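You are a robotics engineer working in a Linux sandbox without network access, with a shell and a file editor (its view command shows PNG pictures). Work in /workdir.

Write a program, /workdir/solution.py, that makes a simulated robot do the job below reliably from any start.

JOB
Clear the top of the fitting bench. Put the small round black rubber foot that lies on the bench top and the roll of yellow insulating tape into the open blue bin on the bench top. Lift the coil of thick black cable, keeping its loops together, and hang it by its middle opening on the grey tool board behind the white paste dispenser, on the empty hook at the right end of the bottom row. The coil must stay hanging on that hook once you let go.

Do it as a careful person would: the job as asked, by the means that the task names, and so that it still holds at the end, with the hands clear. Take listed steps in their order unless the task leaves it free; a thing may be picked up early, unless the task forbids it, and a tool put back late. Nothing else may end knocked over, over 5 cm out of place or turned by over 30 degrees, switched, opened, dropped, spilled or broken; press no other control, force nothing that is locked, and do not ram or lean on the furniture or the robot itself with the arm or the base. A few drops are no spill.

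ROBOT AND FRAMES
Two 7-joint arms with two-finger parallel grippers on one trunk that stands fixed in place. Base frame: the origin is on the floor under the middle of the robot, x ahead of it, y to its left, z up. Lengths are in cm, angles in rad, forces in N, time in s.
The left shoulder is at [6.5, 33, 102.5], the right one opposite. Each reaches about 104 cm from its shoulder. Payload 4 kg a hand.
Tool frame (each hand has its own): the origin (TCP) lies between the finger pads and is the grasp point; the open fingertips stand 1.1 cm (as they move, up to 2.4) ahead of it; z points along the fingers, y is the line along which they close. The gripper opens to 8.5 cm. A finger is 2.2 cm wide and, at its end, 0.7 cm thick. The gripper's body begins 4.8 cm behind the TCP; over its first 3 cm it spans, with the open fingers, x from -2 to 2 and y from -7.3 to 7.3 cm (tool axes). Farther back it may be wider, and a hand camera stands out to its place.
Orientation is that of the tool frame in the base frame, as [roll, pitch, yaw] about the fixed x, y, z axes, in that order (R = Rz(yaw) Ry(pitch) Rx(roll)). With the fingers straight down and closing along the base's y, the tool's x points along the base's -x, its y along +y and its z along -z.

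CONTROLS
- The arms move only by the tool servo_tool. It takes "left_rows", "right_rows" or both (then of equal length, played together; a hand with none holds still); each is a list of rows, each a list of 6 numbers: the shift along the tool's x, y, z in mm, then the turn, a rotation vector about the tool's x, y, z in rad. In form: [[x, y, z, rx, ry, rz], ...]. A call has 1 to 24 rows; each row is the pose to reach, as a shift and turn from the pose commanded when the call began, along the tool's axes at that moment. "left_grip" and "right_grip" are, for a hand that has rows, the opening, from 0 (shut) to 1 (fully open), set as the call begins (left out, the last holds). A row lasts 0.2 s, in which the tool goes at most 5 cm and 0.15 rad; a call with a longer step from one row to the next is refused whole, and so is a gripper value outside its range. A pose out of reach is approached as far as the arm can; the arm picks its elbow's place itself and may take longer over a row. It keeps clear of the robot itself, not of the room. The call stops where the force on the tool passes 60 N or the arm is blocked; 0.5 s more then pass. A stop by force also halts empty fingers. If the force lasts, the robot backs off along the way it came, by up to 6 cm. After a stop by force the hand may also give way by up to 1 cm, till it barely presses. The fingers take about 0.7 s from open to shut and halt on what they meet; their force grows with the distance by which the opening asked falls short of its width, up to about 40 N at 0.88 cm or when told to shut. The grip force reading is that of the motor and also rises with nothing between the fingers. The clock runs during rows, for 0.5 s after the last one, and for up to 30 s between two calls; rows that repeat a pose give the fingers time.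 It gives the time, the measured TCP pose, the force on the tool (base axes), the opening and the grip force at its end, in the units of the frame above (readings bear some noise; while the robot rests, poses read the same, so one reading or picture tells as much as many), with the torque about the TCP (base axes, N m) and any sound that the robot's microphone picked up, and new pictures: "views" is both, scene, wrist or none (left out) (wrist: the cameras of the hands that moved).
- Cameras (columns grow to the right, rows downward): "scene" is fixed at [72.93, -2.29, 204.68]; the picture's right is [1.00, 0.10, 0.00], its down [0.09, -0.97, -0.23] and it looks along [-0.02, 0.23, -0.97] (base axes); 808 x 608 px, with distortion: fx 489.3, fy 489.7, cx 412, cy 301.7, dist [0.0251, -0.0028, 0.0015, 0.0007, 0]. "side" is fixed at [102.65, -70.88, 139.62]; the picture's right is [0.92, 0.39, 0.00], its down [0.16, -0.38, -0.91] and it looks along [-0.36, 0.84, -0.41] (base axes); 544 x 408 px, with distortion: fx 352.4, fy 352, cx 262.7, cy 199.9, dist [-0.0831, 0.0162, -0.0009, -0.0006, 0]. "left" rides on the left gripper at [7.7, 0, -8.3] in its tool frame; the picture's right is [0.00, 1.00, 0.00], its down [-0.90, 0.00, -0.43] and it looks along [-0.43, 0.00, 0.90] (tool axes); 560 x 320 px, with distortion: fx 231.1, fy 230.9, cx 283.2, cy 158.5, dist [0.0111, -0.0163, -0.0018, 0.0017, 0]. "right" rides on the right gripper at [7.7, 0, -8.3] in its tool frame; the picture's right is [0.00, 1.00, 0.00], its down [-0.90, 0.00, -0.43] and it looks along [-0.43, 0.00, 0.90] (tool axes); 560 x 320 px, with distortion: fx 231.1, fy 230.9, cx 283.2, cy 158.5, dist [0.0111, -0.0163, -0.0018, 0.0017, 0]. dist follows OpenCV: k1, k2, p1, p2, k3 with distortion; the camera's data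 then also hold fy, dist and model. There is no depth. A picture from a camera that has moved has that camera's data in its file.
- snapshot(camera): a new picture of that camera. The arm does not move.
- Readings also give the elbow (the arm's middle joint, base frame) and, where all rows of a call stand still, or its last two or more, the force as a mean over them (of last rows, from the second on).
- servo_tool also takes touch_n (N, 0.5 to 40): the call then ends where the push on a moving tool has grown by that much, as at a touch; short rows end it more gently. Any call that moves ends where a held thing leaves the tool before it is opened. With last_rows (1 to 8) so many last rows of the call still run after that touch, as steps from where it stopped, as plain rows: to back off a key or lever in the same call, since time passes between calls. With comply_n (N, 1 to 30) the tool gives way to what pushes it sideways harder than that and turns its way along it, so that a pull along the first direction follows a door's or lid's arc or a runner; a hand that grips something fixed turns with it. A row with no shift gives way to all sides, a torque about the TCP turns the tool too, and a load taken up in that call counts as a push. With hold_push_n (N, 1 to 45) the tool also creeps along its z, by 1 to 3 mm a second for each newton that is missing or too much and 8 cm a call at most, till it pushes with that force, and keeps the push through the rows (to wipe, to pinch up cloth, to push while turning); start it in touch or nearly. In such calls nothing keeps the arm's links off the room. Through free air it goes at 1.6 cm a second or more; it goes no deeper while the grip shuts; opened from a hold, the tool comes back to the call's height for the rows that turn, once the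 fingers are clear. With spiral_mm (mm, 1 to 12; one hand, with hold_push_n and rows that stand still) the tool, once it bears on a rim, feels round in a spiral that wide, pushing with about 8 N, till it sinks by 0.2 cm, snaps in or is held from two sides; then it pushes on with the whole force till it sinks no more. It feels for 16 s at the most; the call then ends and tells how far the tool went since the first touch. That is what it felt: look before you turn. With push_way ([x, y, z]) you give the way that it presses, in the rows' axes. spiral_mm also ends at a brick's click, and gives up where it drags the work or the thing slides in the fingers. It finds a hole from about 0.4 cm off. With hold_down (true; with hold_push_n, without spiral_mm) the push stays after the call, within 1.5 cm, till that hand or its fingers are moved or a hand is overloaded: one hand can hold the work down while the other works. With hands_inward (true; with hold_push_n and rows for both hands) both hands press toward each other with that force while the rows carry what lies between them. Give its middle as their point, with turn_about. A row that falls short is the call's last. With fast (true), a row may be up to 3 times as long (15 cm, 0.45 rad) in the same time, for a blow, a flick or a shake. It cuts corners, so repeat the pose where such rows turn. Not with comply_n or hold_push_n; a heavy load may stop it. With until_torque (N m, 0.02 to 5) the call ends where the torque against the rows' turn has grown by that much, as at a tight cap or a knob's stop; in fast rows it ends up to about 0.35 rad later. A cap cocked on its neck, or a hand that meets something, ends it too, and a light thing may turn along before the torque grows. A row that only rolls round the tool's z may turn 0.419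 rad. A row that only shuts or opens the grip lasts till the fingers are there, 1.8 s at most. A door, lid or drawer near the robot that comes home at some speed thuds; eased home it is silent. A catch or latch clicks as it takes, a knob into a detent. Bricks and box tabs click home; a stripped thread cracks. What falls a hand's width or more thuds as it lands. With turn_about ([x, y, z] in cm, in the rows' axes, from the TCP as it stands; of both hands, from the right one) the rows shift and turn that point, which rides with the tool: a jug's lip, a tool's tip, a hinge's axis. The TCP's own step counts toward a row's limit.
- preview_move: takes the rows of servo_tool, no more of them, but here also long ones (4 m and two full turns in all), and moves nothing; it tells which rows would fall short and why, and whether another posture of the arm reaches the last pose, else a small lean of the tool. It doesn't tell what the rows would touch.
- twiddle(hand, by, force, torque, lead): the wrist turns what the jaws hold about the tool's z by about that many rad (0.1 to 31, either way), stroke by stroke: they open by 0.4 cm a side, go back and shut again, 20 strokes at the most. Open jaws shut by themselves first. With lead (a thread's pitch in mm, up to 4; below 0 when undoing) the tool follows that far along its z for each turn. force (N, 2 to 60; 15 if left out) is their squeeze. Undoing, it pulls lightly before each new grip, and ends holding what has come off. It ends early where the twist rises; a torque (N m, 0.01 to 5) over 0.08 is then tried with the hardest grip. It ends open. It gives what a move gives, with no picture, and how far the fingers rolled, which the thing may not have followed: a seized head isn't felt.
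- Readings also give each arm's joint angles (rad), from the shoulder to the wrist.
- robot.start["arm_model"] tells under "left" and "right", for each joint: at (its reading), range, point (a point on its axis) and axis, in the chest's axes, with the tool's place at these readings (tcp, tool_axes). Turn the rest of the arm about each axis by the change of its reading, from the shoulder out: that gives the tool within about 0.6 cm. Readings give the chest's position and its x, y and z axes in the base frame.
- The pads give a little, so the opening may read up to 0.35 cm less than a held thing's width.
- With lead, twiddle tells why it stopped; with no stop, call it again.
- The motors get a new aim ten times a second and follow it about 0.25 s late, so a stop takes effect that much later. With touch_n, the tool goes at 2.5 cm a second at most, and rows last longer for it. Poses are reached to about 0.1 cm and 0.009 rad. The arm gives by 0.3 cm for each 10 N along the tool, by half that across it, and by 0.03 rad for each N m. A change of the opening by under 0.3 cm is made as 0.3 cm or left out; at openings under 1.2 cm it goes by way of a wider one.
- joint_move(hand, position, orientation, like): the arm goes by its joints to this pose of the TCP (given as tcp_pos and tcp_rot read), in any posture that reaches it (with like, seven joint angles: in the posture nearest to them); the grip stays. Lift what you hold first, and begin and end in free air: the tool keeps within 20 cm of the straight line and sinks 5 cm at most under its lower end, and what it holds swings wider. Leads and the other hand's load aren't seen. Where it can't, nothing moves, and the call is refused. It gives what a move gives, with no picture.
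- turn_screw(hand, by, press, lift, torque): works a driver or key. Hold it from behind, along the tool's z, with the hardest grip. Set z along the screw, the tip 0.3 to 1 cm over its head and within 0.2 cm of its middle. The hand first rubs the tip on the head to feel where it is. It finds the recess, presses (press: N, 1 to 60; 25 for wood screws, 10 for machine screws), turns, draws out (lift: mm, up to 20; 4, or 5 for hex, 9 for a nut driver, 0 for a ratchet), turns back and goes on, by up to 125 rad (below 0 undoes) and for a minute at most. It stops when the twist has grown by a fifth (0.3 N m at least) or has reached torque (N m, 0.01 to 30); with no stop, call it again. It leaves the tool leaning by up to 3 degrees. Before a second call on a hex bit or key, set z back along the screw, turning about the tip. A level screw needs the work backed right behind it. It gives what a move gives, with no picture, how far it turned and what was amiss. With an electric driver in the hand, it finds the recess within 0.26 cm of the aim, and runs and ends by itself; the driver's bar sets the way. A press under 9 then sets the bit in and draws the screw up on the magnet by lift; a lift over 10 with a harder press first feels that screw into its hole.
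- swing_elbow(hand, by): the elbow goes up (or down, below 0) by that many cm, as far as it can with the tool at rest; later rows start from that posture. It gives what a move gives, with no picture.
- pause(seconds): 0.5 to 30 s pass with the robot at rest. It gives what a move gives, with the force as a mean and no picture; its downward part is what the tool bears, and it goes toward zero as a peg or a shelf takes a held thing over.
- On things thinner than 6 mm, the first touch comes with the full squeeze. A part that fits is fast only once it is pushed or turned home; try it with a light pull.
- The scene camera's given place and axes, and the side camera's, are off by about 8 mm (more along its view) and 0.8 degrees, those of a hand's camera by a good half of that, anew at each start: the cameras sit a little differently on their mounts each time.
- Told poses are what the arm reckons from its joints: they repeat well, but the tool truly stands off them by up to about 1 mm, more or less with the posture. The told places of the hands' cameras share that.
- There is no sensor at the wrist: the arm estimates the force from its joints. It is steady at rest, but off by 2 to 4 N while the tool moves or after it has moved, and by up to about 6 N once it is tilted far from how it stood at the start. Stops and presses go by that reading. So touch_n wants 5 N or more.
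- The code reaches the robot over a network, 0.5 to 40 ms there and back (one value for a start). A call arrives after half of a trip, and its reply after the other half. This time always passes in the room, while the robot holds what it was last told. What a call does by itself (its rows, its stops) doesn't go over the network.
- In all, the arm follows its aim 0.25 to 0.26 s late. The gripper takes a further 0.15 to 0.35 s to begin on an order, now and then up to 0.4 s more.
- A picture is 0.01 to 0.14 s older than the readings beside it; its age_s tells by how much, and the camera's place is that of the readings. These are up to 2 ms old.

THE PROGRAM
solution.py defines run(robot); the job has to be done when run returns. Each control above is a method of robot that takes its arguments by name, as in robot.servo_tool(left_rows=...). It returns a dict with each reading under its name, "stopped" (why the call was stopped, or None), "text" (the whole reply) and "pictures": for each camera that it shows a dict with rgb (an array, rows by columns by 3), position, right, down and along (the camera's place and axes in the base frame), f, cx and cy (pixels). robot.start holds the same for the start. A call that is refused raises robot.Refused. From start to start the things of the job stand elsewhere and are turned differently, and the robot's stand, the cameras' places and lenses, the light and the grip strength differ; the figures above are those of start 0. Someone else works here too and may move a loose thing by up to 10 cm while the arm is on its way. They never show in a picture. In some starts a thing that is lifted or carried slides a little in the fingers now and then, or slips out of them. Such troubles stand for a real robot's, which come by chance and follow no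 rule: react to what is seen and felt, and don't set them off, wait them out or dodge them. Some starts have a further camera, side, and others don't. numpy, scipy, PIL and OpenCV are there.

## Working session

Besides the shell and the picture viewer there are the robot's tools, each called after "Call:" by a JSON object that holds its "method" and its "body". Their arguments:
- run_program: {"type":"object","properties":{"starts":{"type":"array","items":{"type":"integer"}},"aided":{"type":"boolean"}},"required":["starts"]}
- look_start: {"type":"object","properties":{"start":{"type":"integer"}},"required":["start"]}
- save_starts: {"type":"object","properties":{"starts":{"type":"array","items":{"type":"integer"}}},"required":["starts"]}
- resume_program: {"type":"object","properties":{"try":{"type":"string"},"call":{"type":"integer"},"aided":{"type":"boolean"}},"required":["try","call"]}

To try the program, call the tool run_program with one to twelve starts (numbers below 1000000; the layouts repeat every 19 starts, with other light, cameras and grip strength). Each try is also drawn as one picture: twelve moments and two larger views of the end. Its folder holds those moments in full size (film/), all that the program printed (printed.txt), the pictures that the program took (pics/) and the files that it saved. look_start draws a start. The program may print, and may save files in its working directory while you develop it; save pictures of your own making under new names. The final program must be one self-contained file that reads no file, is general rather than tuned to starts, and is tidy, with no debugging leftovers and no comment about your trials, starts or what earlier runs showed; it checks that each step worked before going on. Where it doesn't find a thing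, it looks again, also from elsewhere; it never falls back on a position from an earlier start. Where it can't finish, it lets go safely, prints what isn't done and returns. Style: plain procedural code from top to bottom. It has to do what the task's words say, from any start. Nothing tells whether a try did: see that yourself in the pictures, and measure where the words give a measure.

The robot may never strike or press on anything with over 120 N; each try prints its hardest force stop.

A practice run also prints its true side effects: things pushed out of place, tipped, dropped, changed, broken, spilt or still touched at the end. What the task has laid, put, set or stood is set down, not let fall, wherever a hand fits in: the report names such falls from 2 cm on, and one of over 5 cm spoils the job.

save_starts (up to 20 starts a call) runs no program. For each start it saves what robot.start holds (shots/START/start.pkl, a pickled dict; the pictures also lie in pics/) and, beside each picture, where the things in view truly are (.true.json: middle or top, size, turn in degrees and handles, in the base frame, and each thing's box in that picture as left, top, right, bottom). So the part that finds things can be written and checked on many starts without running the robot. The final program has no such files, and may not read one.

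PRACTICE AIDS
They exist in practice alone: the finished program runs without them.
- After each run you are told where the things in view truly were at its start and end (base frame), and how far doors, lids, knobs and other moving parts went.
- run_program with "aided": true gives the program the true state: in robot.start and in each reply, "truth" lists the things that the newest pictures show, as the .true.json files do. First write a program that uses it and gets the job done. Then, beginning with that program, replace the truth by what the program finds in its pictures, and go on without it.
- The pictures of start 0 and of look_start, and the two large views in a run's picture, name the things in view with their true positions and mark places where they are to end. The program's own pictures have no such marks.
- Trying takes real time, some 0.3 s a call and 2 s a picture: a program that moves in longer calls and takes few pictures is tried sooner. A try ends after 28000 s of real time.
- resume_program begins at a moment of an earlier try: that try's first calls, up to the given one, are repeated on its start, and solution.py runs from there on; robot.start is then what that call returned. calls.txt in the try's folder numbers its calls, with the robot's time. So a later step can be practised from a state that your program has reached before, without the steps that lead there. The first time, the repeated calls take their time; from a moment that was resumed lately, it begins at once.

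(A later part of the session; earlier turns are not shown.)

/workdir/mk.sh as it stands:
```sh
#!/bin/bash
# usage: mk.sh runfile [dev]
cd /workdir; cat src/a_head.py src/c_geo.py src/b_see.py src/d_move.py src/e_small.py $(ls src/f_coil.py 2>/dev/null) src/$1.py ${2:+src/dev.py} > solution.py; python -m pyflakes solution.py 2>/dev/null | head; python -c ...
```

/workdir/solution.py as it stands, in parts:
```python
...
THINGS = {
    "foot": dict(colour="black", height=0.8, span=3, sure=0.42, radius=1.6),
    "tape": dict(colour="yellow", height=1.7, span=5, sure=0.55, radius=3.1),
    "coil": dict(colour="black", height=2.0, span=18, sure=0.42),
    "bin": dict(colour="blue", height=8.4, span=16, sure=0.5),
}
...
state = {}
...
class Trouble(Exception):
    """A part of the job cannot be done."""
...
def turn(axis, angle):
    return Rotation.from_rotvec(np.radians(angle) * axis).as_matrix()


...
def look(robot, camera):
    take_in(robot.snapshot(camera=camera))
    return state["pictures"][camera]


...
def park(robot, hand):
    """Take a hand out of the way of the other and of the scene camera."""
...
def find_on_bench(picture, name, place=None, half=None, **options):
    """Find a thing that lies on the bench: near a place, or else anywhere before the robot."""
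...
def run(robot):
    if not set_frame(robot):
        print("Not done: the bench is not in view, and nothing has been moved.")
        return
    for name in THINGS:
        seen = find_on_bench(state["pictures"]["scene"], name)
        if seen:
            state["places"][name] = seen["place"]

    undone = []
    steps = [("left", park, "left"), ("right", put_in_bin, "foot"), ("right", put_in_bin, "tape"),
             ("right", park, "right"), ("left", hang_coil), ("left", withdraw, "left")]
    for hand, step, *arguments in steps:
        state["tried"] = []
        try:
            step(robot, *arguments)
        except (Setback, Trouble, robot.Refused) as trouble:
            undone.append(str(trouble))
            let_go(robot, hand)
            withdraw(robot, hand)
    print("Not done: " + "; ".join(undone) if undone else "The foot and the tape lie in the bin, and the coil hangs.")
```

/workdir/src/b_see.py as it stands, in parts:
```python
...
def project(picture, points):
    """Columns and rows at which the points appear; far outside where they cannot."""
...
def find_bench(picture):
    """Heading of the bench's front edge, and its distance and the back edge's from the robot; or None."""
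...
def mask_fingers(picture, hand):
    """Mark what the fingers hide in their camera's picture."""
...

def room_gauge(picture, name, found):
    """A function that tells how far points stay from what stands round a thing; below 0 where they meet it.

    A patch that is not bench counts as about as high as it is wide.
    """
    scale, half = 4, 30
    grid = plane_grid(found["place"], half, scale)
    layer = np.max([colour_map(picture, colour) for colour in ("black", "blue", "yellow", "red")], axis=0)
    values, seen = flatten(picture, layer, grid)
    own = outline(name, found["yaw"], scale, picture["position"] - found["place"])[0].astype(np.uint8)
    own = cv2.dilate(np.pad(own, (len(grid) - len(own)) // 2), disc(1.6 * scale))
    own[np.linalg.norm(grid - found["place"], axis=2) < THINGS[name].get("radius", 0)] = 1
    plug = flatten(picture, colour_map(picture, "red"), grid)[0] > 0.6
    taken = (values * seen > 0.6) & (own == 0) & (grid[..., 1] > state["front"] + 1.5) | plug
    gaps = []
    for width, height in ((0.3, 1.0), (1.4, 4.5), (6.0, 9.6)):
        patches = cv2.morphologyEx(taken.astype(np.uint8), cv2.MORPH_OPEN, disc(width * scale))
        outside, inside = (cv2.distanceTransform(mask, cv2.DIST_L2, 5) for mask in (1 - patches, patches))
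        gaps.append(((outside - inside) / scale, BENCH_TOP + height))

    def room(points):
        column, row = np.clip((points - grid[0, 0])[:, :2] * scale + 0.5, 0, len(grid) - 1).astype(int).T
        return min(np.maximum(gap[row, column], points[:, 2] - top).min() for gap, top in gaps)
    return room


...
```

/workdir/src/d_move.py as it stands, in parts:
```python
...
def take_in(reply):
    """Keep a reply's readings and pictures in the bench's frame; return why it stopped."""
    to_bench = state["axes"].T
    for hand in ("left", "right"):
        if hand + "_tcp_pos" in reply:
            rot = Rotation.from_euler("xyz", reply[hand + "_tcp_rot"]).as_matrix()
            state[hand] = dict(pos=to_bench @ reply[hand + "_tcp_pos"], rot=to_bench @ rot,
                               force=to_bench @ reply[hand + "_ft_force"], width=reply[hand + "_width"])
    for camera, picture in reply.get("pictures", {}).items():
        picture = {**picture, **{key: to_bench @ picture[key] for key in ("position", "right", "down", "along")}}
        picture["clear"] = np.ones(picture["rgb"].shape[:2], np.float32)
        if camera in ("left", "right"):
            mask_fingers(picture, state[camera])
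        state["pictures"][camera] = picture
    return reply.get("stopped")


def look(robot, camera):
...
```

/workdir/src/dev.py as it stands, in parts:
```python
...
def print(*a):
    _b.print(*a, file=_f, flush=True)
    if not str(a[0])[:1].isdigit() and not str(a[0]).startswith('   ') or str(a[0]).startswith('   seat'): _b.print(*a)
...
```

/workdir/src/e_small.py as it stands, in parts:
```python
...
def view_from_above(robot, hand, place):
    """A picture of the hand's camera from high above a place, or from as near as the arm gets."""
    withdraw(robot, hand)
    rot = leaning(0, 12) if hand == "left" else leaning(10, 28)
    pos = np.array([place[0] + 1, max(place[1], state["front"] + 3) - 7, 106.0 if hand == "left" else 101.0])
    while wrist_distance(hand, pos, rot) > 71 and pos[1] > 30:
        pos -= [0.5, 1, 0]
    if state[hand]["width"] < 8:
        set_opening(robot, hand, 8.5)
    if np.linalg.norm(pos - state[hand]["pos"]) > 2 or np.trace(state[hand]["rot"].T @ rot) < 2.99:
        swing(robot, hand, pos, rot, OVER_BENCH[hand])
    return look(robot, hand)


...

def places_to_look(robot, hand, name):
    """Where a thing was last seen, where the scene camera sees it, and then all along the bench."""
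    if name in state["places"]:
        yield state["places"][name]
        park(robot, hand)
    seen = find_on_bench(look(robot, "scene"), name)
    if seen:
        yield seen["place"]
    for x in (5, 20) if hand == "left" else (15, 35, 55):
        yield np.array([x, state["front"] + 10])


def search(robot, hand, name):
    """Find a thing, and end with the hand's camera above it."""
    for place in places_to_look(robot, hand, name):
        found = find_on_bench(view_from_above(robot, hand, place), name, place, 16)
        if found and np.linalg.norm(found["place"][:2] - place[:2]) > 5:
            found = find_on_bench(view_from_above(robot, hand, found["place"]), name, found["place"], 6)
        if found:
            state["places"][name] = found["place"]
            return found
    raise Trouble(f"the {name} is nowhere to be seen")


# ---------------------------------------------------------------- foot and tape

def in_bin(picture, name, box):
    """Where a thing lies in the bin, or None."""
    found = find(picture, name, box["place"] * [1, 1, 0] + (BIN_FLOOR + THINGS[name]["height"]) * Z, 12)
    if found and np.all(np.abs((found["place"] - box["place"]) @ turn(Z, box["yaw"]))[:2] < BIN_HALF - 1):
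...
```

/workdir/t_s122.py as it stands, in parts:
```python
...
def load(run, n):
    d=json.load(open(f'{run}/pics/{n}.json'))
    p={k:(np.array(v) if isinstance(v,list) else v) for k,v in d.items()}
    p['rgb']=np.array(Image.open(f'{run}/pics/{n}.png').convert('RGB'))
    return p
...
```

```bash
cd /workdir && python - <<'EOF'
import re
p='src/b_see.py'; s=open(p).read()
s=s.replace('''def room_gauge(picture, name, found):''','''def mask_hand(picture, hand):
    """Mark what a hand hides in a fixed camera's picture, as its black parts could pass for things."""
    corners = np.array(list(itertools.product((-5, 11), (-8, 8), (3, -17))))
    pixels = project(picture, hand["pos"] + corners @ hand["rot"].T)
    if np.all(pixels > -1e3):
        cv2.fillConvexPoly(picture["clear"], cv2.convexHull(pixels.astype(np.int32)), 0)


def room_gauge(picture, name, found):''')
open(p,'w').write(s)
p='src/d_move.py'; s=open(p).read()
s=s.replace('''            mask_fingers(picture, state[camera])
''','''            mask_fingers(picture, state[camera])
        else:
            mask_hand(picture, state["left"])
            mask_hand(picture, state["right"])
''')
open(p,'w').write(s)
EOF
./mk.sh z_main
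cat > t_first.py <<'EOF'
import json, sys, glob, pickle, numpy as np, cv2, runpy
from PIL import Image
S=type('S',(),runpy.run_path(sys.argv[1] if len(sys.argv)>1 else 'solution.py'))
st=S.state
NAMES=dict(foot='rubber foot',tape='insulating tape',coil='tied cable coil',bin='parts bin')
tiles=[]
for d in sorted(glob.glob('shots/*'),key=lambda s:int(s.split('/')[1])):
    start=pickle.load(open(d+'/start.pkl','rb'))
    tr=json.load(open(d+'/pics/000_scene.true.json'))
    tr=tr if isinstance(tr,list) else tr.get('things',tr)
    st.update(axes=np.eye(3), pictures={}, places={}, trail=[], tried=[])
    S.take_in(start); b=S.find_bench(st['pictures']['scene'])
    st.update(axes=S.turn(S.Z,b[0]), front=b[1], back=b[2]); S.take_in(start)
    pic=st['pictures']['scene']; out=[]
    for name in S.THINGS:
        f=S.find_on_bench(pic,name)
        t=[x for x in tr if x.get('name')==NAMES[name]]
        e=np.linalg.norm((st['axes']@f['place']-t[0]['middle'])[:2]) if f and t else -1
        out.append(f"{name} {f['score'] if f else 0:.2f} {e:5.1f}{'!' if e>2.5 or e<0 else ' '}")
    print(d, f'{b[0]:.1f} {b[1]:.1f} {b[2]:.1f}', ' | '.join(out))
    if d in('shots/122','shots/0','shots/6','shots/300'):
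        tiles.append((pic['rgb']*(0.55+0.45*pic['clear'][...,None])+(1-pic['clear'][...,None])*[60,0,60]).astype(np.uint8)[250:,:600])
Image.fromarray(np.vstack([np.hstack(tiles[:2]),np.hstack(tiles[2:4])])).save('v_mask.png')
EOF
head -c 600 shots/122/pics/000_scene.true.json; echo; python t_first.py
```

```text
{"time_s": 0.0, "things": [{"name": "rubber foot", "centre": [65.4, 7.4, 78.8], "size": [3.2, 3.2, 1.6], "yaw": -113.0, "tilt": 0, "foot_top_z": [78.0, 79.6], "box": [470, 393, 484, 407]}, {"name": "parts bin", "centre": [88.6, -2.0, 82.8], "size": [16.0, 24.0, 7.5], "yaw": 45.0, "tilt": 5, "foot_top_z": [78.0, 87.6], "box": [507, 283, 640, 381]}, {"name": "insulating tape", "centre": [54.0, 23.3, 78.9], "size": [6.2, 6.2, 1.9], "yaw": 126.0, "tilt": 0, "foot_top_z": [78.0, 79.9], "box": [375, 389, 404, 418]}, {"name": "tied cable coil", "centre": [43.0, 43.9, 81.2], "size": [24.2, 21.1, 6.4],Traceback (most recent call last):
  File "/workdir/t_first.py", line 18, in <module>
    e=np.linalg.norm((st['axes']@f['place']-t[0]['middle'])[:2]) if f and t else -1
                                            ~~~~^^^^^^^^^^
KeyError: 'middle'
```

```bash
cd /workdir && sed -i "s/t\[0\]\['middle'\]/t[0]['centre']/" t_first.py && python t_first.py
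```

```text
shots/0 -45.0 48.1 118.1 foot 0.86   1.3  | tape 0.95   1.2  | coil 0.79   1.6  | bin 0.83   1.3 
shots/1 -44.2 49.1 118.4 foot 0.82   0.1  | tape 0.96   0.2  | coil 0.71   0.1  | bin 0.84   0.8 
shots/2 -44.5 49.7 118.7 foot 0.61   2.0  | tape 0.96   1.8  | coil 0.74   2.2  | bin 0.83   3.6!
shots/3 -45.5 50.4 119.9 foot 0.59   1.5  | tape 0.97   1.4  | coil 0.79   1.4  | bin 0.79   3.0!
shots/4 -44.5 48.4 117.9 foot 0.48   0.9  | tape 0.95   0.9  | coil 0.74   1.4  | bin 0.81   0.9 
shots/5 -44.8 51.0 121.2 foot 0.72   2.6! | tape 0.98   2.6! | coil 0.78   2.4  | bin 0.73   4.0!
shots/6 -44.2 48.2 117.9 foot 0.67   0.8  | tape 0.93   0.9  | coil 0.78   0.6  | bin 0.84   0.6 
shots/7 -46.0 50.4 119.9 foot 0.80   1.7  | tape 0.96   1.6  | coil 0.69   2.2  | bin 0.76   2.8!
shots/8 -45.2 50.4 121.2 foot 0.79   1.1  | tape 0.96   1.4  | coil 0.78   1.6  | bin 0.74   1.5 
shots/9 -44.8 48.6 118.2 foot 0.88   1.4  | tape 0.94   1.3  | coil 0.69   0.6  | bin 0.78   1.3 
shots/10 -44.2 50.4 120.3 foot 0.77   1.4  | tape 0.95   1.6  | coil 0.74   1.4  | bin 0.72   2.0 
shots/11 -45.2 49.2 119.2 foot 0.85   0.8  | tape 0.96   0.9  | coil 0.80   1.0  | bin 0.73   0.7 
shots/12 -44.8 50.6 121.7 foot 0.86   1.4  | tape 0.90   1.5  | coil 0.81   1.2  | bin 0.77   1.5 
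shots/13 -44.8 48.2 117.8 foot 0.74   1.9  | tape 0.96   2.0  | coil 0.72   2.5  | bin 0.78   2.2 
shots/14 -45.5 48.5 118.0 foot 0.80   1.7  | tape 0.96   1.6  | coil 0.69   1.9  | bin 0.76   1.4 
shots/15 -45.5 50.1 120.3 foot 0.82   2.3  | tape 0.91   2.4  | coil 0.80   2.9! | bin 0.78   2.1 
shots/16 -45.0 49.9 120.6 foot 0.91   1.3  | tape 0.91   1.3  | coil 0.73   0.7  | bin 0.68   1.1 
shots/17 -44.8 49.7 118.9 foot 0.83   0.3  | tape 0.97   0.2  | coil 0.78   0.7  | bin 0.76   1.4 
shots/18 -44.5 50.1 121.1 foot 0.89   1.1  | tape 0.94   1.2  | coil 0.72   2.0  | bin 0.59   1.4 
shots/19 -44.5 48.4 117.9 foot 0.82   0.7  | tape 0.97   0.7  | coil 0.75   0.8  | bin 0.87   1.0 
shots/122 -45.2 49.2 119.1 foot 0.71   0.8  | tape 0.98   0.8  | coil 0.79   0.8  | bin 0.73   0.7 
shots/300 -45.2 49.2 119.1 foot 0.92   0.5  | tape 0.98   0.4  | coil 0.80   0.5  | bin 0.75   1.0 
shots/301 -45.2 51.0 121.2 foot 0.86   1.4  | tape 0.91   1.5  | coil 0.72   1.6  | bin 0.84   1.3 
shots/302 -45.0 49.9 119.5 foot 0.86   1.6  | tape 0.97   1.5  | coil 0.78   2.2  | bin 0.78   3.1!
shots/303 -45.2 52.3 123.5 foot 0.81   2.8! | tape 0.97   2.8! | coil 0.73   3.2! | bin 0.63   2.2 
shots/304 -44.2 48.1 118.3 foot 0.82   0.8  | tape 0.94   0.8  | coil 0.80   1.0  | bin 0.76   0.4 
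shots/305 -45.2 49.7 119.9 foot 0.85   0.3  | tape 0.95   0.5  | coil 0.68   1.5  | bin 0.80   0.8 
shots/306 -45.2 51.0 121.3 foot 0.91   1.6  | tape 0.90   1.7  | coil 0.73   2.2  | bin 0.63   1.9 
shots/307 -45.0 47.4 116.3 foot 0.89   2.5! | tape 0.97   2.5! | coil 0.78   2.3  | bin 0.80   3.0!
shots/308 -45.2 49.9 119.5 foot 0.86   2.9! | tape 0.92   3.1! | coil 0.76   3.6! | bin 0.77   2.6!
shots/309 -45.2 49.4 118.7 foot 0.92   0.4  | tape 0.97   0.3  | coil 0.78   0.2  | bin 0.82   1.2 
shots/310 -44.8 49.6 119.9 foot 0.81   2.1  | tape 0.97   2.2  | coil 0.72   2.6! | bin 0.76   1.4 
shots/311 -45.2 48.9 118.7 foot 0.64   1.1  | tape 0.98   0.9  | coil 0.71   1.4  | bin 0.76   2.2 
shots/312 -45.0 50.6 120.6 foot 0.71   0.9  | tape 0.98   0.9  | coil 0.77   0.5  | bin 0.69   1.4 
shots/313 -45.2 50.0 119.5 foot 0.86   1.9  | tape 0.92   1.7  | coil 0.67   2.8! | bin 0.82   2.1 
shots/314 -46.0 50.0 119.5 foot 0.71   0.7  | tape 0.92   0.6  | coil 0.70   0.9  | bin 0.82   1.0 
shots/315 -45.0 49.9 119.9 foot 0.89   0.4  | tape 0.95   0.5  | coil 0.79   0.5  | bin 0.73   1.1 
shots/316 -44.2 48.5 117.2 foot 0.86   0.7  | tape 0.84   0.8  | coil 0.79   1.0  | bin 0.84   2.4 
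shots/317 -43.8 46.5 115.3 foot 0.84   2.1  | tape 0.94   2.5! | coil 0.69   2.3  | bin 0.85   2.0 
shots/318 -44.8 49.3 119.4 foot 0.70   3.0! | tape 0.92   3.1! | coil 0.78   3.3! | bin 0.86   3.2!
```

View /workdir/v_mask.png

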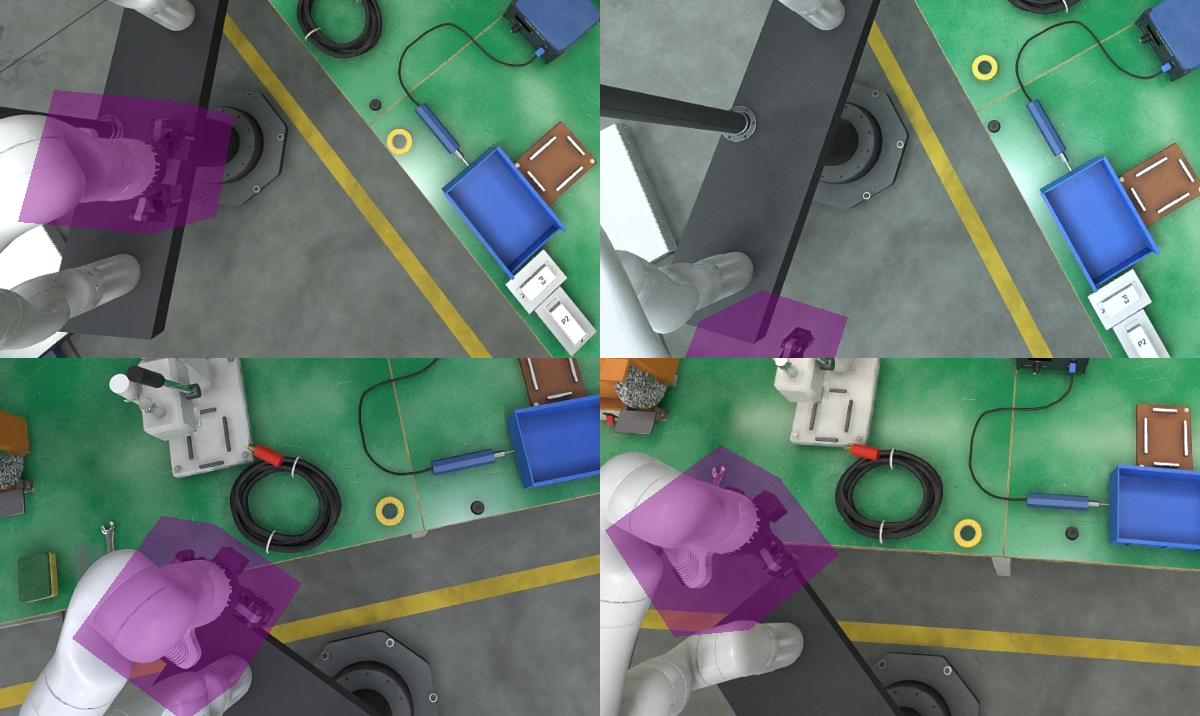

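```bash
cd /workdir && python - <<'EOF'
p='src/e_small.py'; s=open(p).read()
old=s[s.index('def places_to_look'):s.index('# ---------------------------------------------------------------- foot and tape')]
new='''def places_to_look(robot, hand, name):
    """Where a thing was last seen, where the scene camera sees it, and then all along the bench."""
    if name in state["places"]:
        yield state["places"].pop(name)
    park(robot, hand)
    seen = find_on_bench(look(robot, "scene"), name)
    if seen:
        yield seen["place"]
    for x in (5, 20) if hand == "left" else (15, 35, 55):
        yield np.array([x, state["front"] + 10])


def search(robot, hand, name):
    """Find a thing, and end with the hand's camera above it."""
    for place in places_to_look(robot, hand, name):
        try:
            found = find_on_bench(view_from_above(robot, hand, place), name, place, 16)
            if found and np.linalg.norm(found["place"][:2] - place[:2]) > 5:
                found = find_on_bench(view_from_above(robot, hand, found["place"]), name, found["place"], 6)
        except Setback as setback:
            print(f"looking for the {name}: {setback}")
            continue
        if found:
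            state["places"][name] = found["place"]
            return found
    raise Trouble(f"the {name} is nowhere to be seen")


'''
s=s.replace(old,new)
s=s.replace('''    pos = np.array([place[0] + 1, max(place[1], state["front"] + 3) - 7, 106.0 if hand == "left" else 101.0])
''','''    x, z = (place[0] + 1, 106.0) if hand == "left" else (max(place[0] + 1, 5), 101.0)
    pos = np.array([x, max(place[1], state["front"] + 3) - 7, z])
''')
open(p,'w').write(s)
EOF
./mk.sh z_main; python smoke.py 8 | tail -3
cat > t_false.py <<'EOF'
import json, sys, glob, pickle, numpy as np, cv2, runpy
S=type('S',(),runpy.run_path('solution.py'))
st=S.state
NAMES=dict(foot='rubber foot',tape='insulating tape',coil='tied cable coil',bin='parts bin')
for d in sorted(glob.glob('shots/*'),key=lambda s:int(s.split('/')[1])):
    start=pickle.load(open(d+'/start.pkl','rb'))
    tr=json.load(open(d+'/pics/000_scene.true.json'))['things']
    st.update(axes=np.eye(3), pictures={}, places={}, trail=[], tried=[])
    S.take_in(start); b=S.find_bench(st['pictures']['scene'])
    st.update(axes=S.turn(S.Z,b[0]), front=b[1], back=b[2]); S.take_in(start)
    pic=st['pictures']['scene']; out=[]
    for name in ('foot','tape'):
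        f=S.find_on_bench(pic,name)
        q={**pic,'clear':pic['clear'].copy()}
        cv2.circle(q['clear'],S.project(pic,f['place']).astype(int).tolist(),22,0,-1)
        sure=S.THINGS[name]['sure']; S.THINGS[name]['sure']=0
        g=S.find_on_bench(q,name); S.THINGS[name]['sure']=sure
        out.append(f"{name} {f['score']:.2f} next {g['score']:.2f} at {g['place'][0]:.0f},{g['place'][1]-st['front']:.0f}")
    print(d,' | '.join(out))
EOF
python t_false.py
```

```text
Not done: the bin is nowhere to be seen; the bin is nowhere to be seen; the hook is not to be seen
calls 32
shots/0 foot 0.86 next 0.35 at -12,42 | tape 0.95 next 0.15 at 71,35
shots/1 foot 0.82 next 0.39 at -21,42 | tape 0.96 next 0.14 at 4,3
shots/2 foot 0.61 next 0.28 at -18,42 | tape 0.96 next 0.24 at 59,34
shots/3 foot 0.59 next 0.32 at -6,10 | tape 0.97 next 0.22 at 59,35
shots/4 foot 0.48 next 0.31 at -18,39 | tape 0.95 next 0.26 at 62,35
shots/5 foot 0.72 next 0.25 at -17,43 | tape 0.98 next 0.22 at 59,35
shots/6 foot 0.67 next 0.38 at -25,41 | tape 0.93 next 0.15 at -10,27
shots/7 foot 0.80 next 0.31 at -16,43 | tape 0.96 next 0.21 at 63,35
shots/8 foot 0.79 next 0.19 at -22,32 | tape 0.96 next 0.24 at 60,35
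shots/9 foot 0.88 next 0.17 at 29,12 | tape 0.94 next 0.18 at 63,34
shots/10 foot 0.77 next 0.13 at 29,12 | tape 0.95 next 0.17 at 62,35
shots/11 foot 0.85 next 0.27 at -16,43 | tape 0.96 next 0.22 at 62,35
shots/12 foot 0.86 next 0.19 at -15,32 | tape 0.90 next 0.23 at 67,35
shots/13 foot 0.74 next 0.24 at -24,38 | tape 0.96 next 0.17 at 11,4
shots/14 foot 0.80 next 0.22 at 43,13 | tape 0.96 next 0.29 at 72,26
shots/15 foot 0.82 next 0.23 at -25,33 | tape 0.91 next 0.19 at 59,35
shots/16 foot 0.91 next 0.20 at -25,34 | tape 0.91 next 0.24 at 58,35
shots/17 foot 0.83 next 0.33 at -18,43 | tape 0.97 next 0.16 at 61,34
shots/18 foot 0.89 next 0.23 at 8,15 | tape 0.94 next 0.25 at 61,35
shots/19 foot 0.82 next 0.30 at -15,43 | tape 0.97 next 0.17 at 71,26
shots/122 foot 0.71 next 0.37 at -17,42 | tape 0.98 next 0.15 at 62,35
shots/300 foot 0.92 next 0.29 at -19,44 | tape 0.98 next 0.19 at 61,35
shots/301 foot 0.86 next 0.29 at 8,30 | tape 0.91 next 0.21 at 56,35
shots/302 foot 0.86 next 0.27 at 2,4 | tape 0.97 next 0.19 at 59,35
shots/303 foot 0.81 next 0.29 at -6,13 | tape 0.97 next 0.26 at 61,35
shots/304 foot 0.82 next 0.14 at -10,33 | tape 0.94 next 0.18 at 72,35
shots/305 foot 0.85 next 0.35 at -23,44 | tape 0.95 next 0.16 at 0,-1
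shots/306 foot 0.91 next 0.31 at -15,24 | tape 0.90 next 0.28 at 60,35
shots/307 foot 0.89 next 0.17 at 26,12 | tape 0.97 next 0.18 at 60,34
shots/308 foot 0.86 next 0.21 at -17,33 | tape 0.92 next 0.27 at 64,34
shots/309 foot 0.92 next 0.36 at -22,42 | tape 0.97 next 0.13 at 61,34
shots/310 foot 0.81 next 0.26 at -21,43 | tape 0.97 next 0.23 at 59,35
shots/311 foot 0.64 next 0.21 at -12,43 | tape 0.98 next 0.26 at 65,35
shots/312 foot 0.71 next 0.23 at -17,43 | tape 0.98 next 0.21 at 61,35
shots/313 foot 0.86 next 0.14 at 26,12 | tape 0.92 next 0.18 at 5,7
shots/314 foot 0.71 next 0.18 at 40,43 | tape 0.92 next 0.26 at 60,35
shots/315 foot 0.89 next 0.16 at -21,32 | tape 0.95 next 0.21 at 61,35
shots/316 foot 0.86 next 0.38 at -12,42 | tape 0.84 next 0.16 at 66,34
shots/317 foot 0.84 next 0.18 at -23,35 | tape 0.94 next 0.20 at 63,34
shots/318 foot 0.70 next 0.33 at -17,43 | tape 0.92 next 0.18 at 68,35
```

```bash
cd /workdir && ./mk.sh z_main && cp solution.py sol_v3.py && python - <<'EOF'
s=open('sol_v3.py').read()
s=s.replace('''    undone = []
''','''    front = state["front"]
    state["places"] = dict(foot=np.array([-23.5, front + 5, 78.8]), tape=np.array([80, front + 35, 79.7]),
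                           coil=np.array([45, front + 40, 80.0]))
    state["blind"] = int(robot.start["pictures"]["scene"]["rgb"].sum()) % 2
    print("blind scene:", state["blind"])
    undone = []
''')
s=s.replace('''    if seen:
        yield seen["place"]
''','''    if seen and not state["blind"]:
        yield seen["place"]
''')
s=s.replace('''        if found:
            state["places"][name] = found["place"]
''','''        print("search", name, np.round(place[:2]), found and (np.round(found["place"][:2], 1), round(found["score"], 2)))
        if found:
            state["places"][name] = found["place"]
''')
open('solution.py','w').write(s)
EOF
python smoke.py 8 | tail -3; python - <<'EOF'
import pickle
for n in list(range(300,319))+[122]:
    print(n, n%19, int(pickle.load(open(f'/workdir/shots/{n}/start.pkl','rb'))['pictures']['scene']['rgb'].sum())%2, end=' | ')
EOF
```

```text
search bin [55. 60.] None
Not done: the bin is nowhere to be seen; the bin is nowhere to be seen; the hook is not to be seen
calls 26
300 15 0 | 301 16 0 | 302 17 1 | 303 18 1 | 304 0 0 | 305 1 0 | 306 2 1 | 307 3 0 | 308 4 0 | 309 5 0 | 310 6 1 | 311 7 0 | 312 8 0 | 313 9 0 | 314 10 0 | 315 11 0 | 316 12 0 | 317 13 0 | 318 14 0 | 122 8 1 | 
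```

Call:
{"method": "run_program", "body": {"starts": [122,302,304,310,301], "aided": true}}

```text
start 122: the program ran to its end; ended at 256 s after 127 calls; force stops 0; side effects: none; picture: runs/045_start122/film.png
truly, at the start (base frame, cm): rubber foot middle [65.4, 7.4, 78.8], turned -113.0 degrees; parts bin middle [88.6, -2.0, 82.8], turned 45.0 degrees; insulating tape middle [54.0, 23.3, 78.9], turned 126.0 degrees; tied cable coil middle [43.0, 43.9, 81.2], turned 107.0 degrees; bottom right middle tool board hook top [91.1, 77.8, 117.7], turned -45.0 degrees; paste dispenser lever middle [50.1, 64.3, 116.5], turned to -0.0 degrees (shut 0.0, open 70.0); paste dispenser ram middle [45.6, 66.8, 100.0], slid to -0.0 (shut 0.0, open 6.0)
truly, at the end (base frame, cm): rubber foot middle [86.0, 2.0, 80.7], turned -94.0 degrees; parts bin middle [88.7, -1.8, 82.9], turned 47.0 degrees; insulating tape middle [91.4, -0.6, 80.3], turned 119.0 degrees; tied cable coil middle [89.8, 74.9, 110.3], turned 39.0 degrees; bottom right middle tool board hook top [91.1, 77.8, 117.7], turned -45.0 degrees; paste dispenser lever middle [50.1, 64.3, 116.5], turned to -0.0 degrees (shut 0.0, open 70.0); paste dispenser ram middle [45.6, 66.8, 100.0], slid to -0.0 (shut 0.0, open 6.0); driver cord middle [74.6, 34.9, 78.6]; electric screwdriver middle [72.0, 15.4, 79.8], turned -45.0 degrees; driver controller torque dial middle [90.1, 42.7, 82.0], turned to 0.0 degrees (shut 0.0, open 240.0)
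truly, parts that move: paste dispenser lever turns from 0 (shut) to 70 (open) degrees: -0 at the start, -0 to -0 on the way, -0 at the end; paste dispenser ram slides from 0 (shut) to 60 (open) mm: -0 at the start, -0 to -0 on the way, -0 at the end; screwdriver bit turns from 0 (shut) to 360 (open) degrees: 0 at the start, 0 to 0.2 on the way, 0.2 at the end; driver controller power switch turns from 0 (shut) to 60 (open) degrees: -0 at the start, -0 to -0 on the way, -0 at the end; driver controller torque dial turns from 0 (shut) to 240 (open) degrees: 0 at the start, 0 to 0 on the way, 0 at the end
blind scene: 1
search bin [15. 59.] None
search bin [35. 59.] None
search bin [55. 59.] (array([63.2, 62. ]), 0.85)
search foot [-24.  54.] None
search foot [15. 59.] None
search foot [35. 59.] (array([40.9, 52.1]), 0.93)
search bin [63. 62.] (array([63.2, 62.2]), 0.84)
search bin [63. 62.] (array([63.2, 62.4]), 0.84)
search tape [80. 84.] None
search tape [15. 59.] (array([21.6, 55.4]), 0.99)
search bin [63. 62.] (array([63.2, 62.3]), 0.84)
search coil [45. 89.] None
search coil [ 5. 59.] (array([-1. , 61.1]), 0.79)
The foot and the tape lie in the bin, and the coil hangs.

start 302: the program ran to its end; ended at 250 s after 125 calls; force stops 0; side effects: none; picture: runs/045_start302/film.png
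truly, at the start (base frame, cm): rubber foot middle [62.3, 14.1, 78.8], turned 127.0 degrees; parts bin middle [88.6, -2.0, 82.8], turned 45.0 degrees; insulating tape middle [50.5, 22.8, 78.9], turned -43.0 degrees; tied cable coil middle [44.9, 41.4, 81.2], turned -47.0 degrees; bottom right middle tool board hook top [91.1, 77.8, 117.7], turned -45.0 degrees; paste dispenser lever middle [50.1, 64.3, 116.5], turned to -0.0 degrees (shut 0.0, open 70.0); paste dispenser ram middle [45.6, 66.8, 100.0], slid to -0.0 (shut 0.0, open 6.0)
truly, at the end (base frame, cm): rubber foot middle [85.3, 1.9, 80.7], turned 134.0 degrees; parts bin middle [88.3, -1.8, 82.9], turned 44.0 degrees; insulating tape middle [91.3, 0.8, 80.4], turned -45.0 degrees; tied cable coil middle [89.5, 75.3, 110.3], turned -139.0 degrees; bottom right middle tool board hook top [91.1, 77.8, 117.7], turned -45.0 degrees; paste dispenser lever middle [50.1, 64.3, 116.5], turned to -0.0 degrees (shut 0.0, open 70.0); paste dispenser ram middle [45.6, 66.8, 100.0], slid to -0.0 (shut 0.0, open 6.0); driver cord middle [74.6, 34.9, 78.7]; electric screwdriver middle [72.1, 15.6, 79.8], turned -45.0 degrees; driver controller torque dial middle [90.1, 42.7, 82.0], turned to 0.0 degrees (shut 0.0, open 240.0)
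truly, parts that move: paste dispenser lever turns from 0 (shut) to 70 (open) degrees: -0 at the start, -0 to -0 on the way, -0 at the end; paste dispenser ram slides from 0 (shut) to 60 (open) mm: -0 at the start, -0 to -0 on the way, -0 at the end; screwdriver bit turns from 0 (shut) to 360 (open) degrees: 0 at the start, 0 to 0.1 on the way, 0 at the end; driver controller power switch turns from 0 (shut) to 60 (open) degrees: -0 at the start, -0 to -0 on the way, -0 at the end; driver controller torque dial turns from 0 (shut) to 240 (open) degrees: 0 at the start, 0 to 0 on the way, 0 at the end
blind scene: 1
search bin [15. 60.] None
search bin [35. 60.] None
search bin [55. 60.] (array([63.2, 61.5]), 0.82)
search foot [-24.  55.] None
search foot [15. 60.] None
search foot [35. 60.] (array([33.9, 53.9]), 0.96)
search bin [63. 62.] (array([62.8, 61.4]), 0.81)
search bin [63. 61.] (array([62.8, 61.4]), 0.81)
search tape [80. 85.] None
search tape [15. 60.] (array([19.4, 51.9]), 0.98)
search bin [63. 61.] (array([62.8, 61.4]), 0.81)
search coil [45. 90.] None
search coil [ 5. 60.] (array([ 2.1, 61.9]), 0.8)
The foot and the tape lie in the bin, and the coil hangs.

start 304: the program ran to its end; ended at 237 s after 114 calls; force stops 0; side effects: none; picture: runs/045_start304/film.png
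truly, at the start (base frame, cm): rubber foot middle [62.9, 13.0, 78.8], turned 26.0 degrees; parts bin middle [95.6, -9.0, 82.8], turned 45.0 degrees; insulating tape middle [70.1, 4.3, 78.9], turned 135.0 degrees; tied cable coil middle [51.1, 35.6, 81.2], turned 135.0 degrees; bottom right middle tool board hook top [98.2, 70.7, 117.7], turned -45.0 degrees; paste dispenser lever middle [57.2, 57.2, 116.5], turned to -0.0 degrees (shut 0.0, open 70.0)
truly, at the end (base frame, cm): rubber foot middle [92.9, -5.1, 80.7], turned 34.0 degrees; parts bin middle [95.9, -8.7, 82.8], turned 46.0 degrees; insulating tape middle [97.2, -9.6, 80.3], turned 111.0 degrees; tied cable coil middle [96.7, 67.9, 110.3], turned 43.0 degrees; bottom right middle tool board hook top [98.2, 70.7, 117.7], turned -45.0 degrees; paste dispenser lever middle [57.2, 57.2, 116.5], turned to -0.0 degrees (shut 0.0, open 70.0); paste dispenser ram middle [52.7, 59.8, 100.0], slid to -0.0 (shut 0.0, open 6.0); driver cord middle [81.6, 27.7, 78.6]; electric screwdriver middle [79.1, 8.4, 79.8], turned -43.0 degrees; driver controller torque dial middle [97.1, 35.6, 82.0], turned to 0.0 degrees (shut 0.0, open 240.0)
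truly, parts that move: paste dispenser lever turns from 0 (shut) to 70 (open) degrees: -0 at the start, -0 to -0 on the way, -0 at the end; paste dispenser ram slides from 0 (shut) to 60 (open) mm: -0 at the start, -0 to -0 on the way, -0 at the end; screwdriver bit turns from 0 (shut) to 360 (open) degrees: 0 at the start, -0.1 to 0 on the way, -0.1 at the end; driver controller torque dial turns from 0 (shut) to 240 (open) degrees: 0 at the start, 0 to 0 on the way, 0 at the end; driver controller power switch turns from 0 (shut) to 60 (open) degrees: -0 at the start, -0 to -0 on the way, -0 at the end
blind scene: 0
search bin [75. 60.] (array([74.1, 59.3]), 0.89)
search foot [-24.  53.] None
search foot [36. 52.] (array([36.1, 53.1]), 0.89)
search bin [74. 59.] (array([74.1, 59.3]), 0.89)
search bin [74. 59.] (array([74.1, 59.3]), 0.89)
search tape [80. 83.] None
search tape [47. 51.] (array([47.2, 51.9]), 0.99)
search bin [74. 59.] (array([74.1, 59.7]), 0.89)
search coil [45. 88.] None
search coil [11. 60.] (array([12.3, 60.9]), 0.78)
The foot and the tape lie in the bin, and the coil hangs.

start 310: the program ran to its end; ended at 158 s after 86 calls; force stops 0; side effects: none; picture: runs/045_start310/film.png
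truly, at the start (base frame, cm): rubber foot middle [56.4, 16.1, 78.8], turned -93.0 degrees; parts bin middle [85.0, 1.6, 82.8], turned 45.0 degrees; insulating tape middle [50.3, 29.2, 78.9], turned 50.0 degrees; tied cable coil middle [59.1, 56.9, 81.2], turned -140.0 degrees; bottom right middle tool board hook top [87.6, 81.3, 117.7], turned -45.0 degrees; paste dispenser lever middle [46.6, 67.8, 116.5], turned to -0.0 degrees (shut 0.0, open 70.0); paste dispenser ram middle [42.1, 70.4, 100.0], slid to -0.0 (shut 0.0, open 6.0)
truly, at the end (base frame, cm): rubber foot middle [82.2, 5.9, 80.7], turned -74.0 degrees; parts bin middle [84.6, 1.9, 82.9], turned 46.0 degrees; insulating tape middle [87.7, 3.7, 80.4], turned 42.0 degrees; tied cable coil middle [59.1, 56.9, 81.2], turned -140.0 degrees; bottom right middle tool board hook top [87.6, 81.3, 117.7], turned -45.0 degrees; electric screwdriver middle [68.5, 19.3, 79.8], turned -46.0 degrees; screwdriver bit middle [74.6, 12.9, 79.8], turned to -0.2 degrees (shut 0.0, open 360.0); driver cord middle [71.1, 38.6, 78.7]
truly, parts that move: paste dispenser lever turns from 0 (shut) to 70 (open) degrees: -0 at the start, -0 to -0 on the way, -0 at the end; paste dispenser ram slides from 0 (shut) to 60 (open) mm: -0 at the start, -0 to -0 on the way, -0 at the end; screwdriver bit turns from 0 (shut) to 360 (open) degrees: 0 at the start, -0.2 to 0.1 on the way, -0.2 at the end; driver controller power switch turns from 0 (shut) to 60 (open) degrees: -0 at the start, -0 to -0 on the way, -0 at the end; driver controller torque dial turns from 0 (shut) to 240 (open) degrees: 0 at the start, 0 to 0 on the way, 0 at the end; cooling fan rotor turns from 0 (shut) to 360 (open) degrees: 0 at the start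, 0 to 0 on the way, 0 at the end
blind scene: 1
search bin [15. 60.] None
search bin [35. 60.] None
search bin [55. 60.] (array([58.5, 61.9]), 0.81)
search foot [-24.  55.] None
search foot [15. 60.] (array([28.7, 51.9]), 0.94)
search bin [58. 62.] (array([58.1, 61.4]), 0.82)
search bin [58. 61.] (array([58.1, 61.4]), 0.82)
search tape [80. 85.] None
search tape [15. 60.] (array([15.1, 56.9]), 0.99)
search bin [58. 61.] (array([57.8, 61.6]), 0.81)
search coil [45. 90.] None
search coil [ 5. 60.] None
search coil [20. 60.] None
Not done: the coil is nowhere to be seen

start 301: the program ran to its end; ended at 263 s after 121 calls; force stops 0; side effects: none; picture: runs/045_start301/film.png
truly, at the start (base frame, cm): rubber foot middle [54.9, 17.8, 78.8], turned 31.0 degrees; parts bin middle [85.0, 1.6, 82.8], turned 45.0 degrees; insulating tape middle [52.3, 28.8, 78.9], turned 67.0 degrees; tied cable coil middle [54.7, 53.7, 81.2], turned 47.0 degrees; bottom right middle tool board hook top [87.6, 81.3, 117.7], turned -45.0 degrees; paste dispenser lever middle [46.6, 67.8, 116.5], turned to -0.0 degrees (shut 0.0, open 70.0)
truly, at the end (base frame, cm): rubber foot middle [81.2, 3.6, 80.7], turned 28.0 degrees; parts bin middle [84.8, 1.8, 82.9], turned 45.0 degrees; insulating tape middle [87.3, 4.2, 80.4], turned 71.0 degrees; tied cable coil middle [85.4, 79.1, 110.4], turned 45.0 degrees; bottom right middle tool board hook top [87.6, 81.3, 117.7], turned -45.0 degrees; paste dispenser lever middle [46.6, 67.8, 116.5], turned to -0.0 degrees (shut 0.0, open 70.0); paste dispenser ram middle [42.1, 70.4, 100.0], slid to -0.0 (shut 0.0, open 6.0); driver cord middle [71.1, 38.5, 78.7]; electric screwdriver middle [68.6, 19.1,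 79.8], turned -45.0 degrees; driver controller torque dial middle [86.5, 46.2, 82.0], turned to 0.0 degrees (shut 0.0, open 240.0)
truly, parts that move: paste dispenser lever turns from 0 (shut) to 70 (open) degrees: -0 at the start, -0 to -0 on the way, -0 at the end; paste dispenser ram slides from 0 (shut) to 60 (open) mm: -0 at the start, -0 to -0 on the way, -0 at the end; screwdriver bit turns from 0 (shut) to 360 (open) degrees: 0 at the start, 0 to 0 on the way, -0 at the end; driver controller torque dial turns from 0 (shut) to 240 (open) degrees: 0 at the start, 0 to 0 on the way, 0 at the end; driver controller power switch turns from 0 (shut) to 60 (open) degrees: -0 at the start, -0 to -0 on the way, -0 at the end; cooling fan rotor turns from 0 (shut) to 360 (open) degrees: 0 at the start, 0 to 0 on the way, 0 at the end
blind scene: 0
search bin [59. 63.] (array([57.7, 61.9]), 0.88)
search foot [-24.  56.] None
search foot [26. 53.] (array([25.7, 51.9]), 0.92)
foot: it has slipped out of the fingers
search bin [58. 62.] (array([57.7, 61.9]), 0.88)
search bin [58. 62.] (array([57.7, 61.9]), 0.87)
search tape [80. 86.] None
search tape [17. 59.] (array([15.9, 57.9]), 1.0)
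search bin [58. 62.] (array([57.4, 61.9]), 0.87)
search coil [45. 91.] None
search coil [-0. 78.] (array([ 0.2, 76.7]), 0.77)
coil: it has slipped out of the fingers
search coil [ 0. 77.] (array([ 0.4, 77.1]), 0.73)
The foot and the tape lie in the bin, and the coil hangs.
```

```bash
cd /workdir && python - <<'EOF'
p='src/e_small.py'; s=open(p).read()
s=s.replace('''    for x in (5, 20) if hand == "left" else (15, 35, 55):''','''    for x in (5, 20) if hand == "left" else (15, 40, 65):''')
s=s.replace('''            found = find_on_bench(view_from_above(robot, hand, place), name, place, 16)''','''            found = find_on_bench(view_from_above(robot, hand, place), name, place, 30 if name == "coil" else 16)''')
open(p,'w').write(s)
EOF
./mk.sh z_main; awk 'length>120' solution.py; ls runs/045_start310/pics | grep left.png
cat > t_wide.py <<'EOF'
import json, sys, glob, numpy as np, cv2, runpy
from PIL import Image
S=type('S',(),runpy.run_path('solution.py')); st=S.state
def load(f):
    d=json.load(open(f[:-4]+'.json'))
    p={k:(np.array(v) if isinstance(v,list) else v) for k,v in d.items()}
    p['rgb']=np.array(Image.open(f).convert('RGB'))
    to=st['axes'].T
    for k in ("position","right","down","along"): p[k]=to@p[k]
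    p['clear']=np.ones(p['rgb'].shape[:2],np.float32)
    rot=np.column_stack([-0.9*p['down']-0.43*p['along'],p['right'],-0.43*p['down']+0.9*p['along']])
    S.mask_fingers(p,dict(pos=p['position']-rot@[7.7,0,-8.3],rot=rot,width=8.5))
    return p
st.update(axes=S.turn(S.Z,-45),front=49.5,back=119.5)
S.THINGS['coil']['sure']=0
for run in sorted(glob.glob('runs/045_*')):
    for f in sorted(glob.glob(run+'/pics/*_left.png'))[1:]:
        p=load(f)
        if p['along'][2]<-0.7 and p['position'][2]>113:
            g=S.find_on_bench(p,'coil',p['position']+[-1,1,0],30)
            print(f, np.round(p['position']), np.round(g['place'][:2],1), round(g['score'],2))
EOF
python t_wide.py
```

```text
000_left.png
094_left.png
096_left.png
098_left.png
102_left.png
107_left.png
109_left.png
runs/045_start122/pics/108_left.png [ 36.  68. 116.] [14.3 41.1] 0.18
runs/045_start122/pics/112_left.png [  6.  58. 116.] [-0.7 61.1] 0.84
runs/045_start122/pics/114_left.png [  0.  60. 116.] [-0.8 61.1] 0.78Traceback (most recent call last):
  File "/workdir/t_wide.py", line 21, in <module>
    print(f, np.round(p['position']), np.round(g['place'][:2],1), round(g['score'],2))
                                               ~^^^^^^^^^
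TypeError: 'NoneType' object is not subscriptable
```

```bash
cd /workdir && sed -i "s/\['sure'\]=0/['sure']=-2/" t_wide.py && python t_wide.py
```

```text
runs/045_start122/pics/108_left.png [ 36.  68. 116.] [14.3 41.1] 0.18
runs/045_start122/pics/112_left.png [  6.  58. 116.] [-0.7 61.1] 0.84
runs/045_start122/pics/114_left.png [  0.  60. 116.] [-0.8 61.1] 0.78
runs/045_start301/pics/085_left.png [ 36.  69. 116.] [12.9 40.4] -1.0
runs/045_start301/pics/090_left.png [  1.  77. 116.] [ 0.5 76.6] 0.76
runs/045_start301/pics/108_left.png [  2.  75. 116.] [ 0.8 77.1] 0.73
runs/045_start302/pics/108_left.png [ 36.  69. 116.] [14.6 46.3] 0.24
runs/045_start302/pics/112_left.png [  6.  59. 116.] [ 2.1 61.6] 0.8
runs/045_start304/pics/097_left.png [ 36.  68. 116.] [10.9 60.9] 0.76
runs/045_start304/pics/101_left.png [ 12.  59. 116.] [11.3 61. ] 0.78
runs/045_start310/pics/102_left.png [ 36.  69. 116.] [ 3.7 79.7] 0.3
runs/045_start310/pics/107_left.png [  6.  59. 116.] [-15.9  33. ] 0.32
runs/045_start310/pics/109_left.png [ 21.  59. 116.] [-11.1  33.1] 0.28
```

```bash
cd /workdir && python - <<'EOF'
from PIL import Image
import numpy as np
fs=['runs/045_start310/pics/102_left.png','runs/045_start310/pics/107_left.png','runs/045_start310/pics/109_left.png','runs/045_start301/pics/090_left.png']
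t=[np.array(Image.open(f).convert('RGB')) for f in fs]
Image.fromarray(np.vstack([np.hstack(t[:2]),np.hstack(t[2:])])).save('v_sweep.png')
EOF
```

```text
(no output)
```

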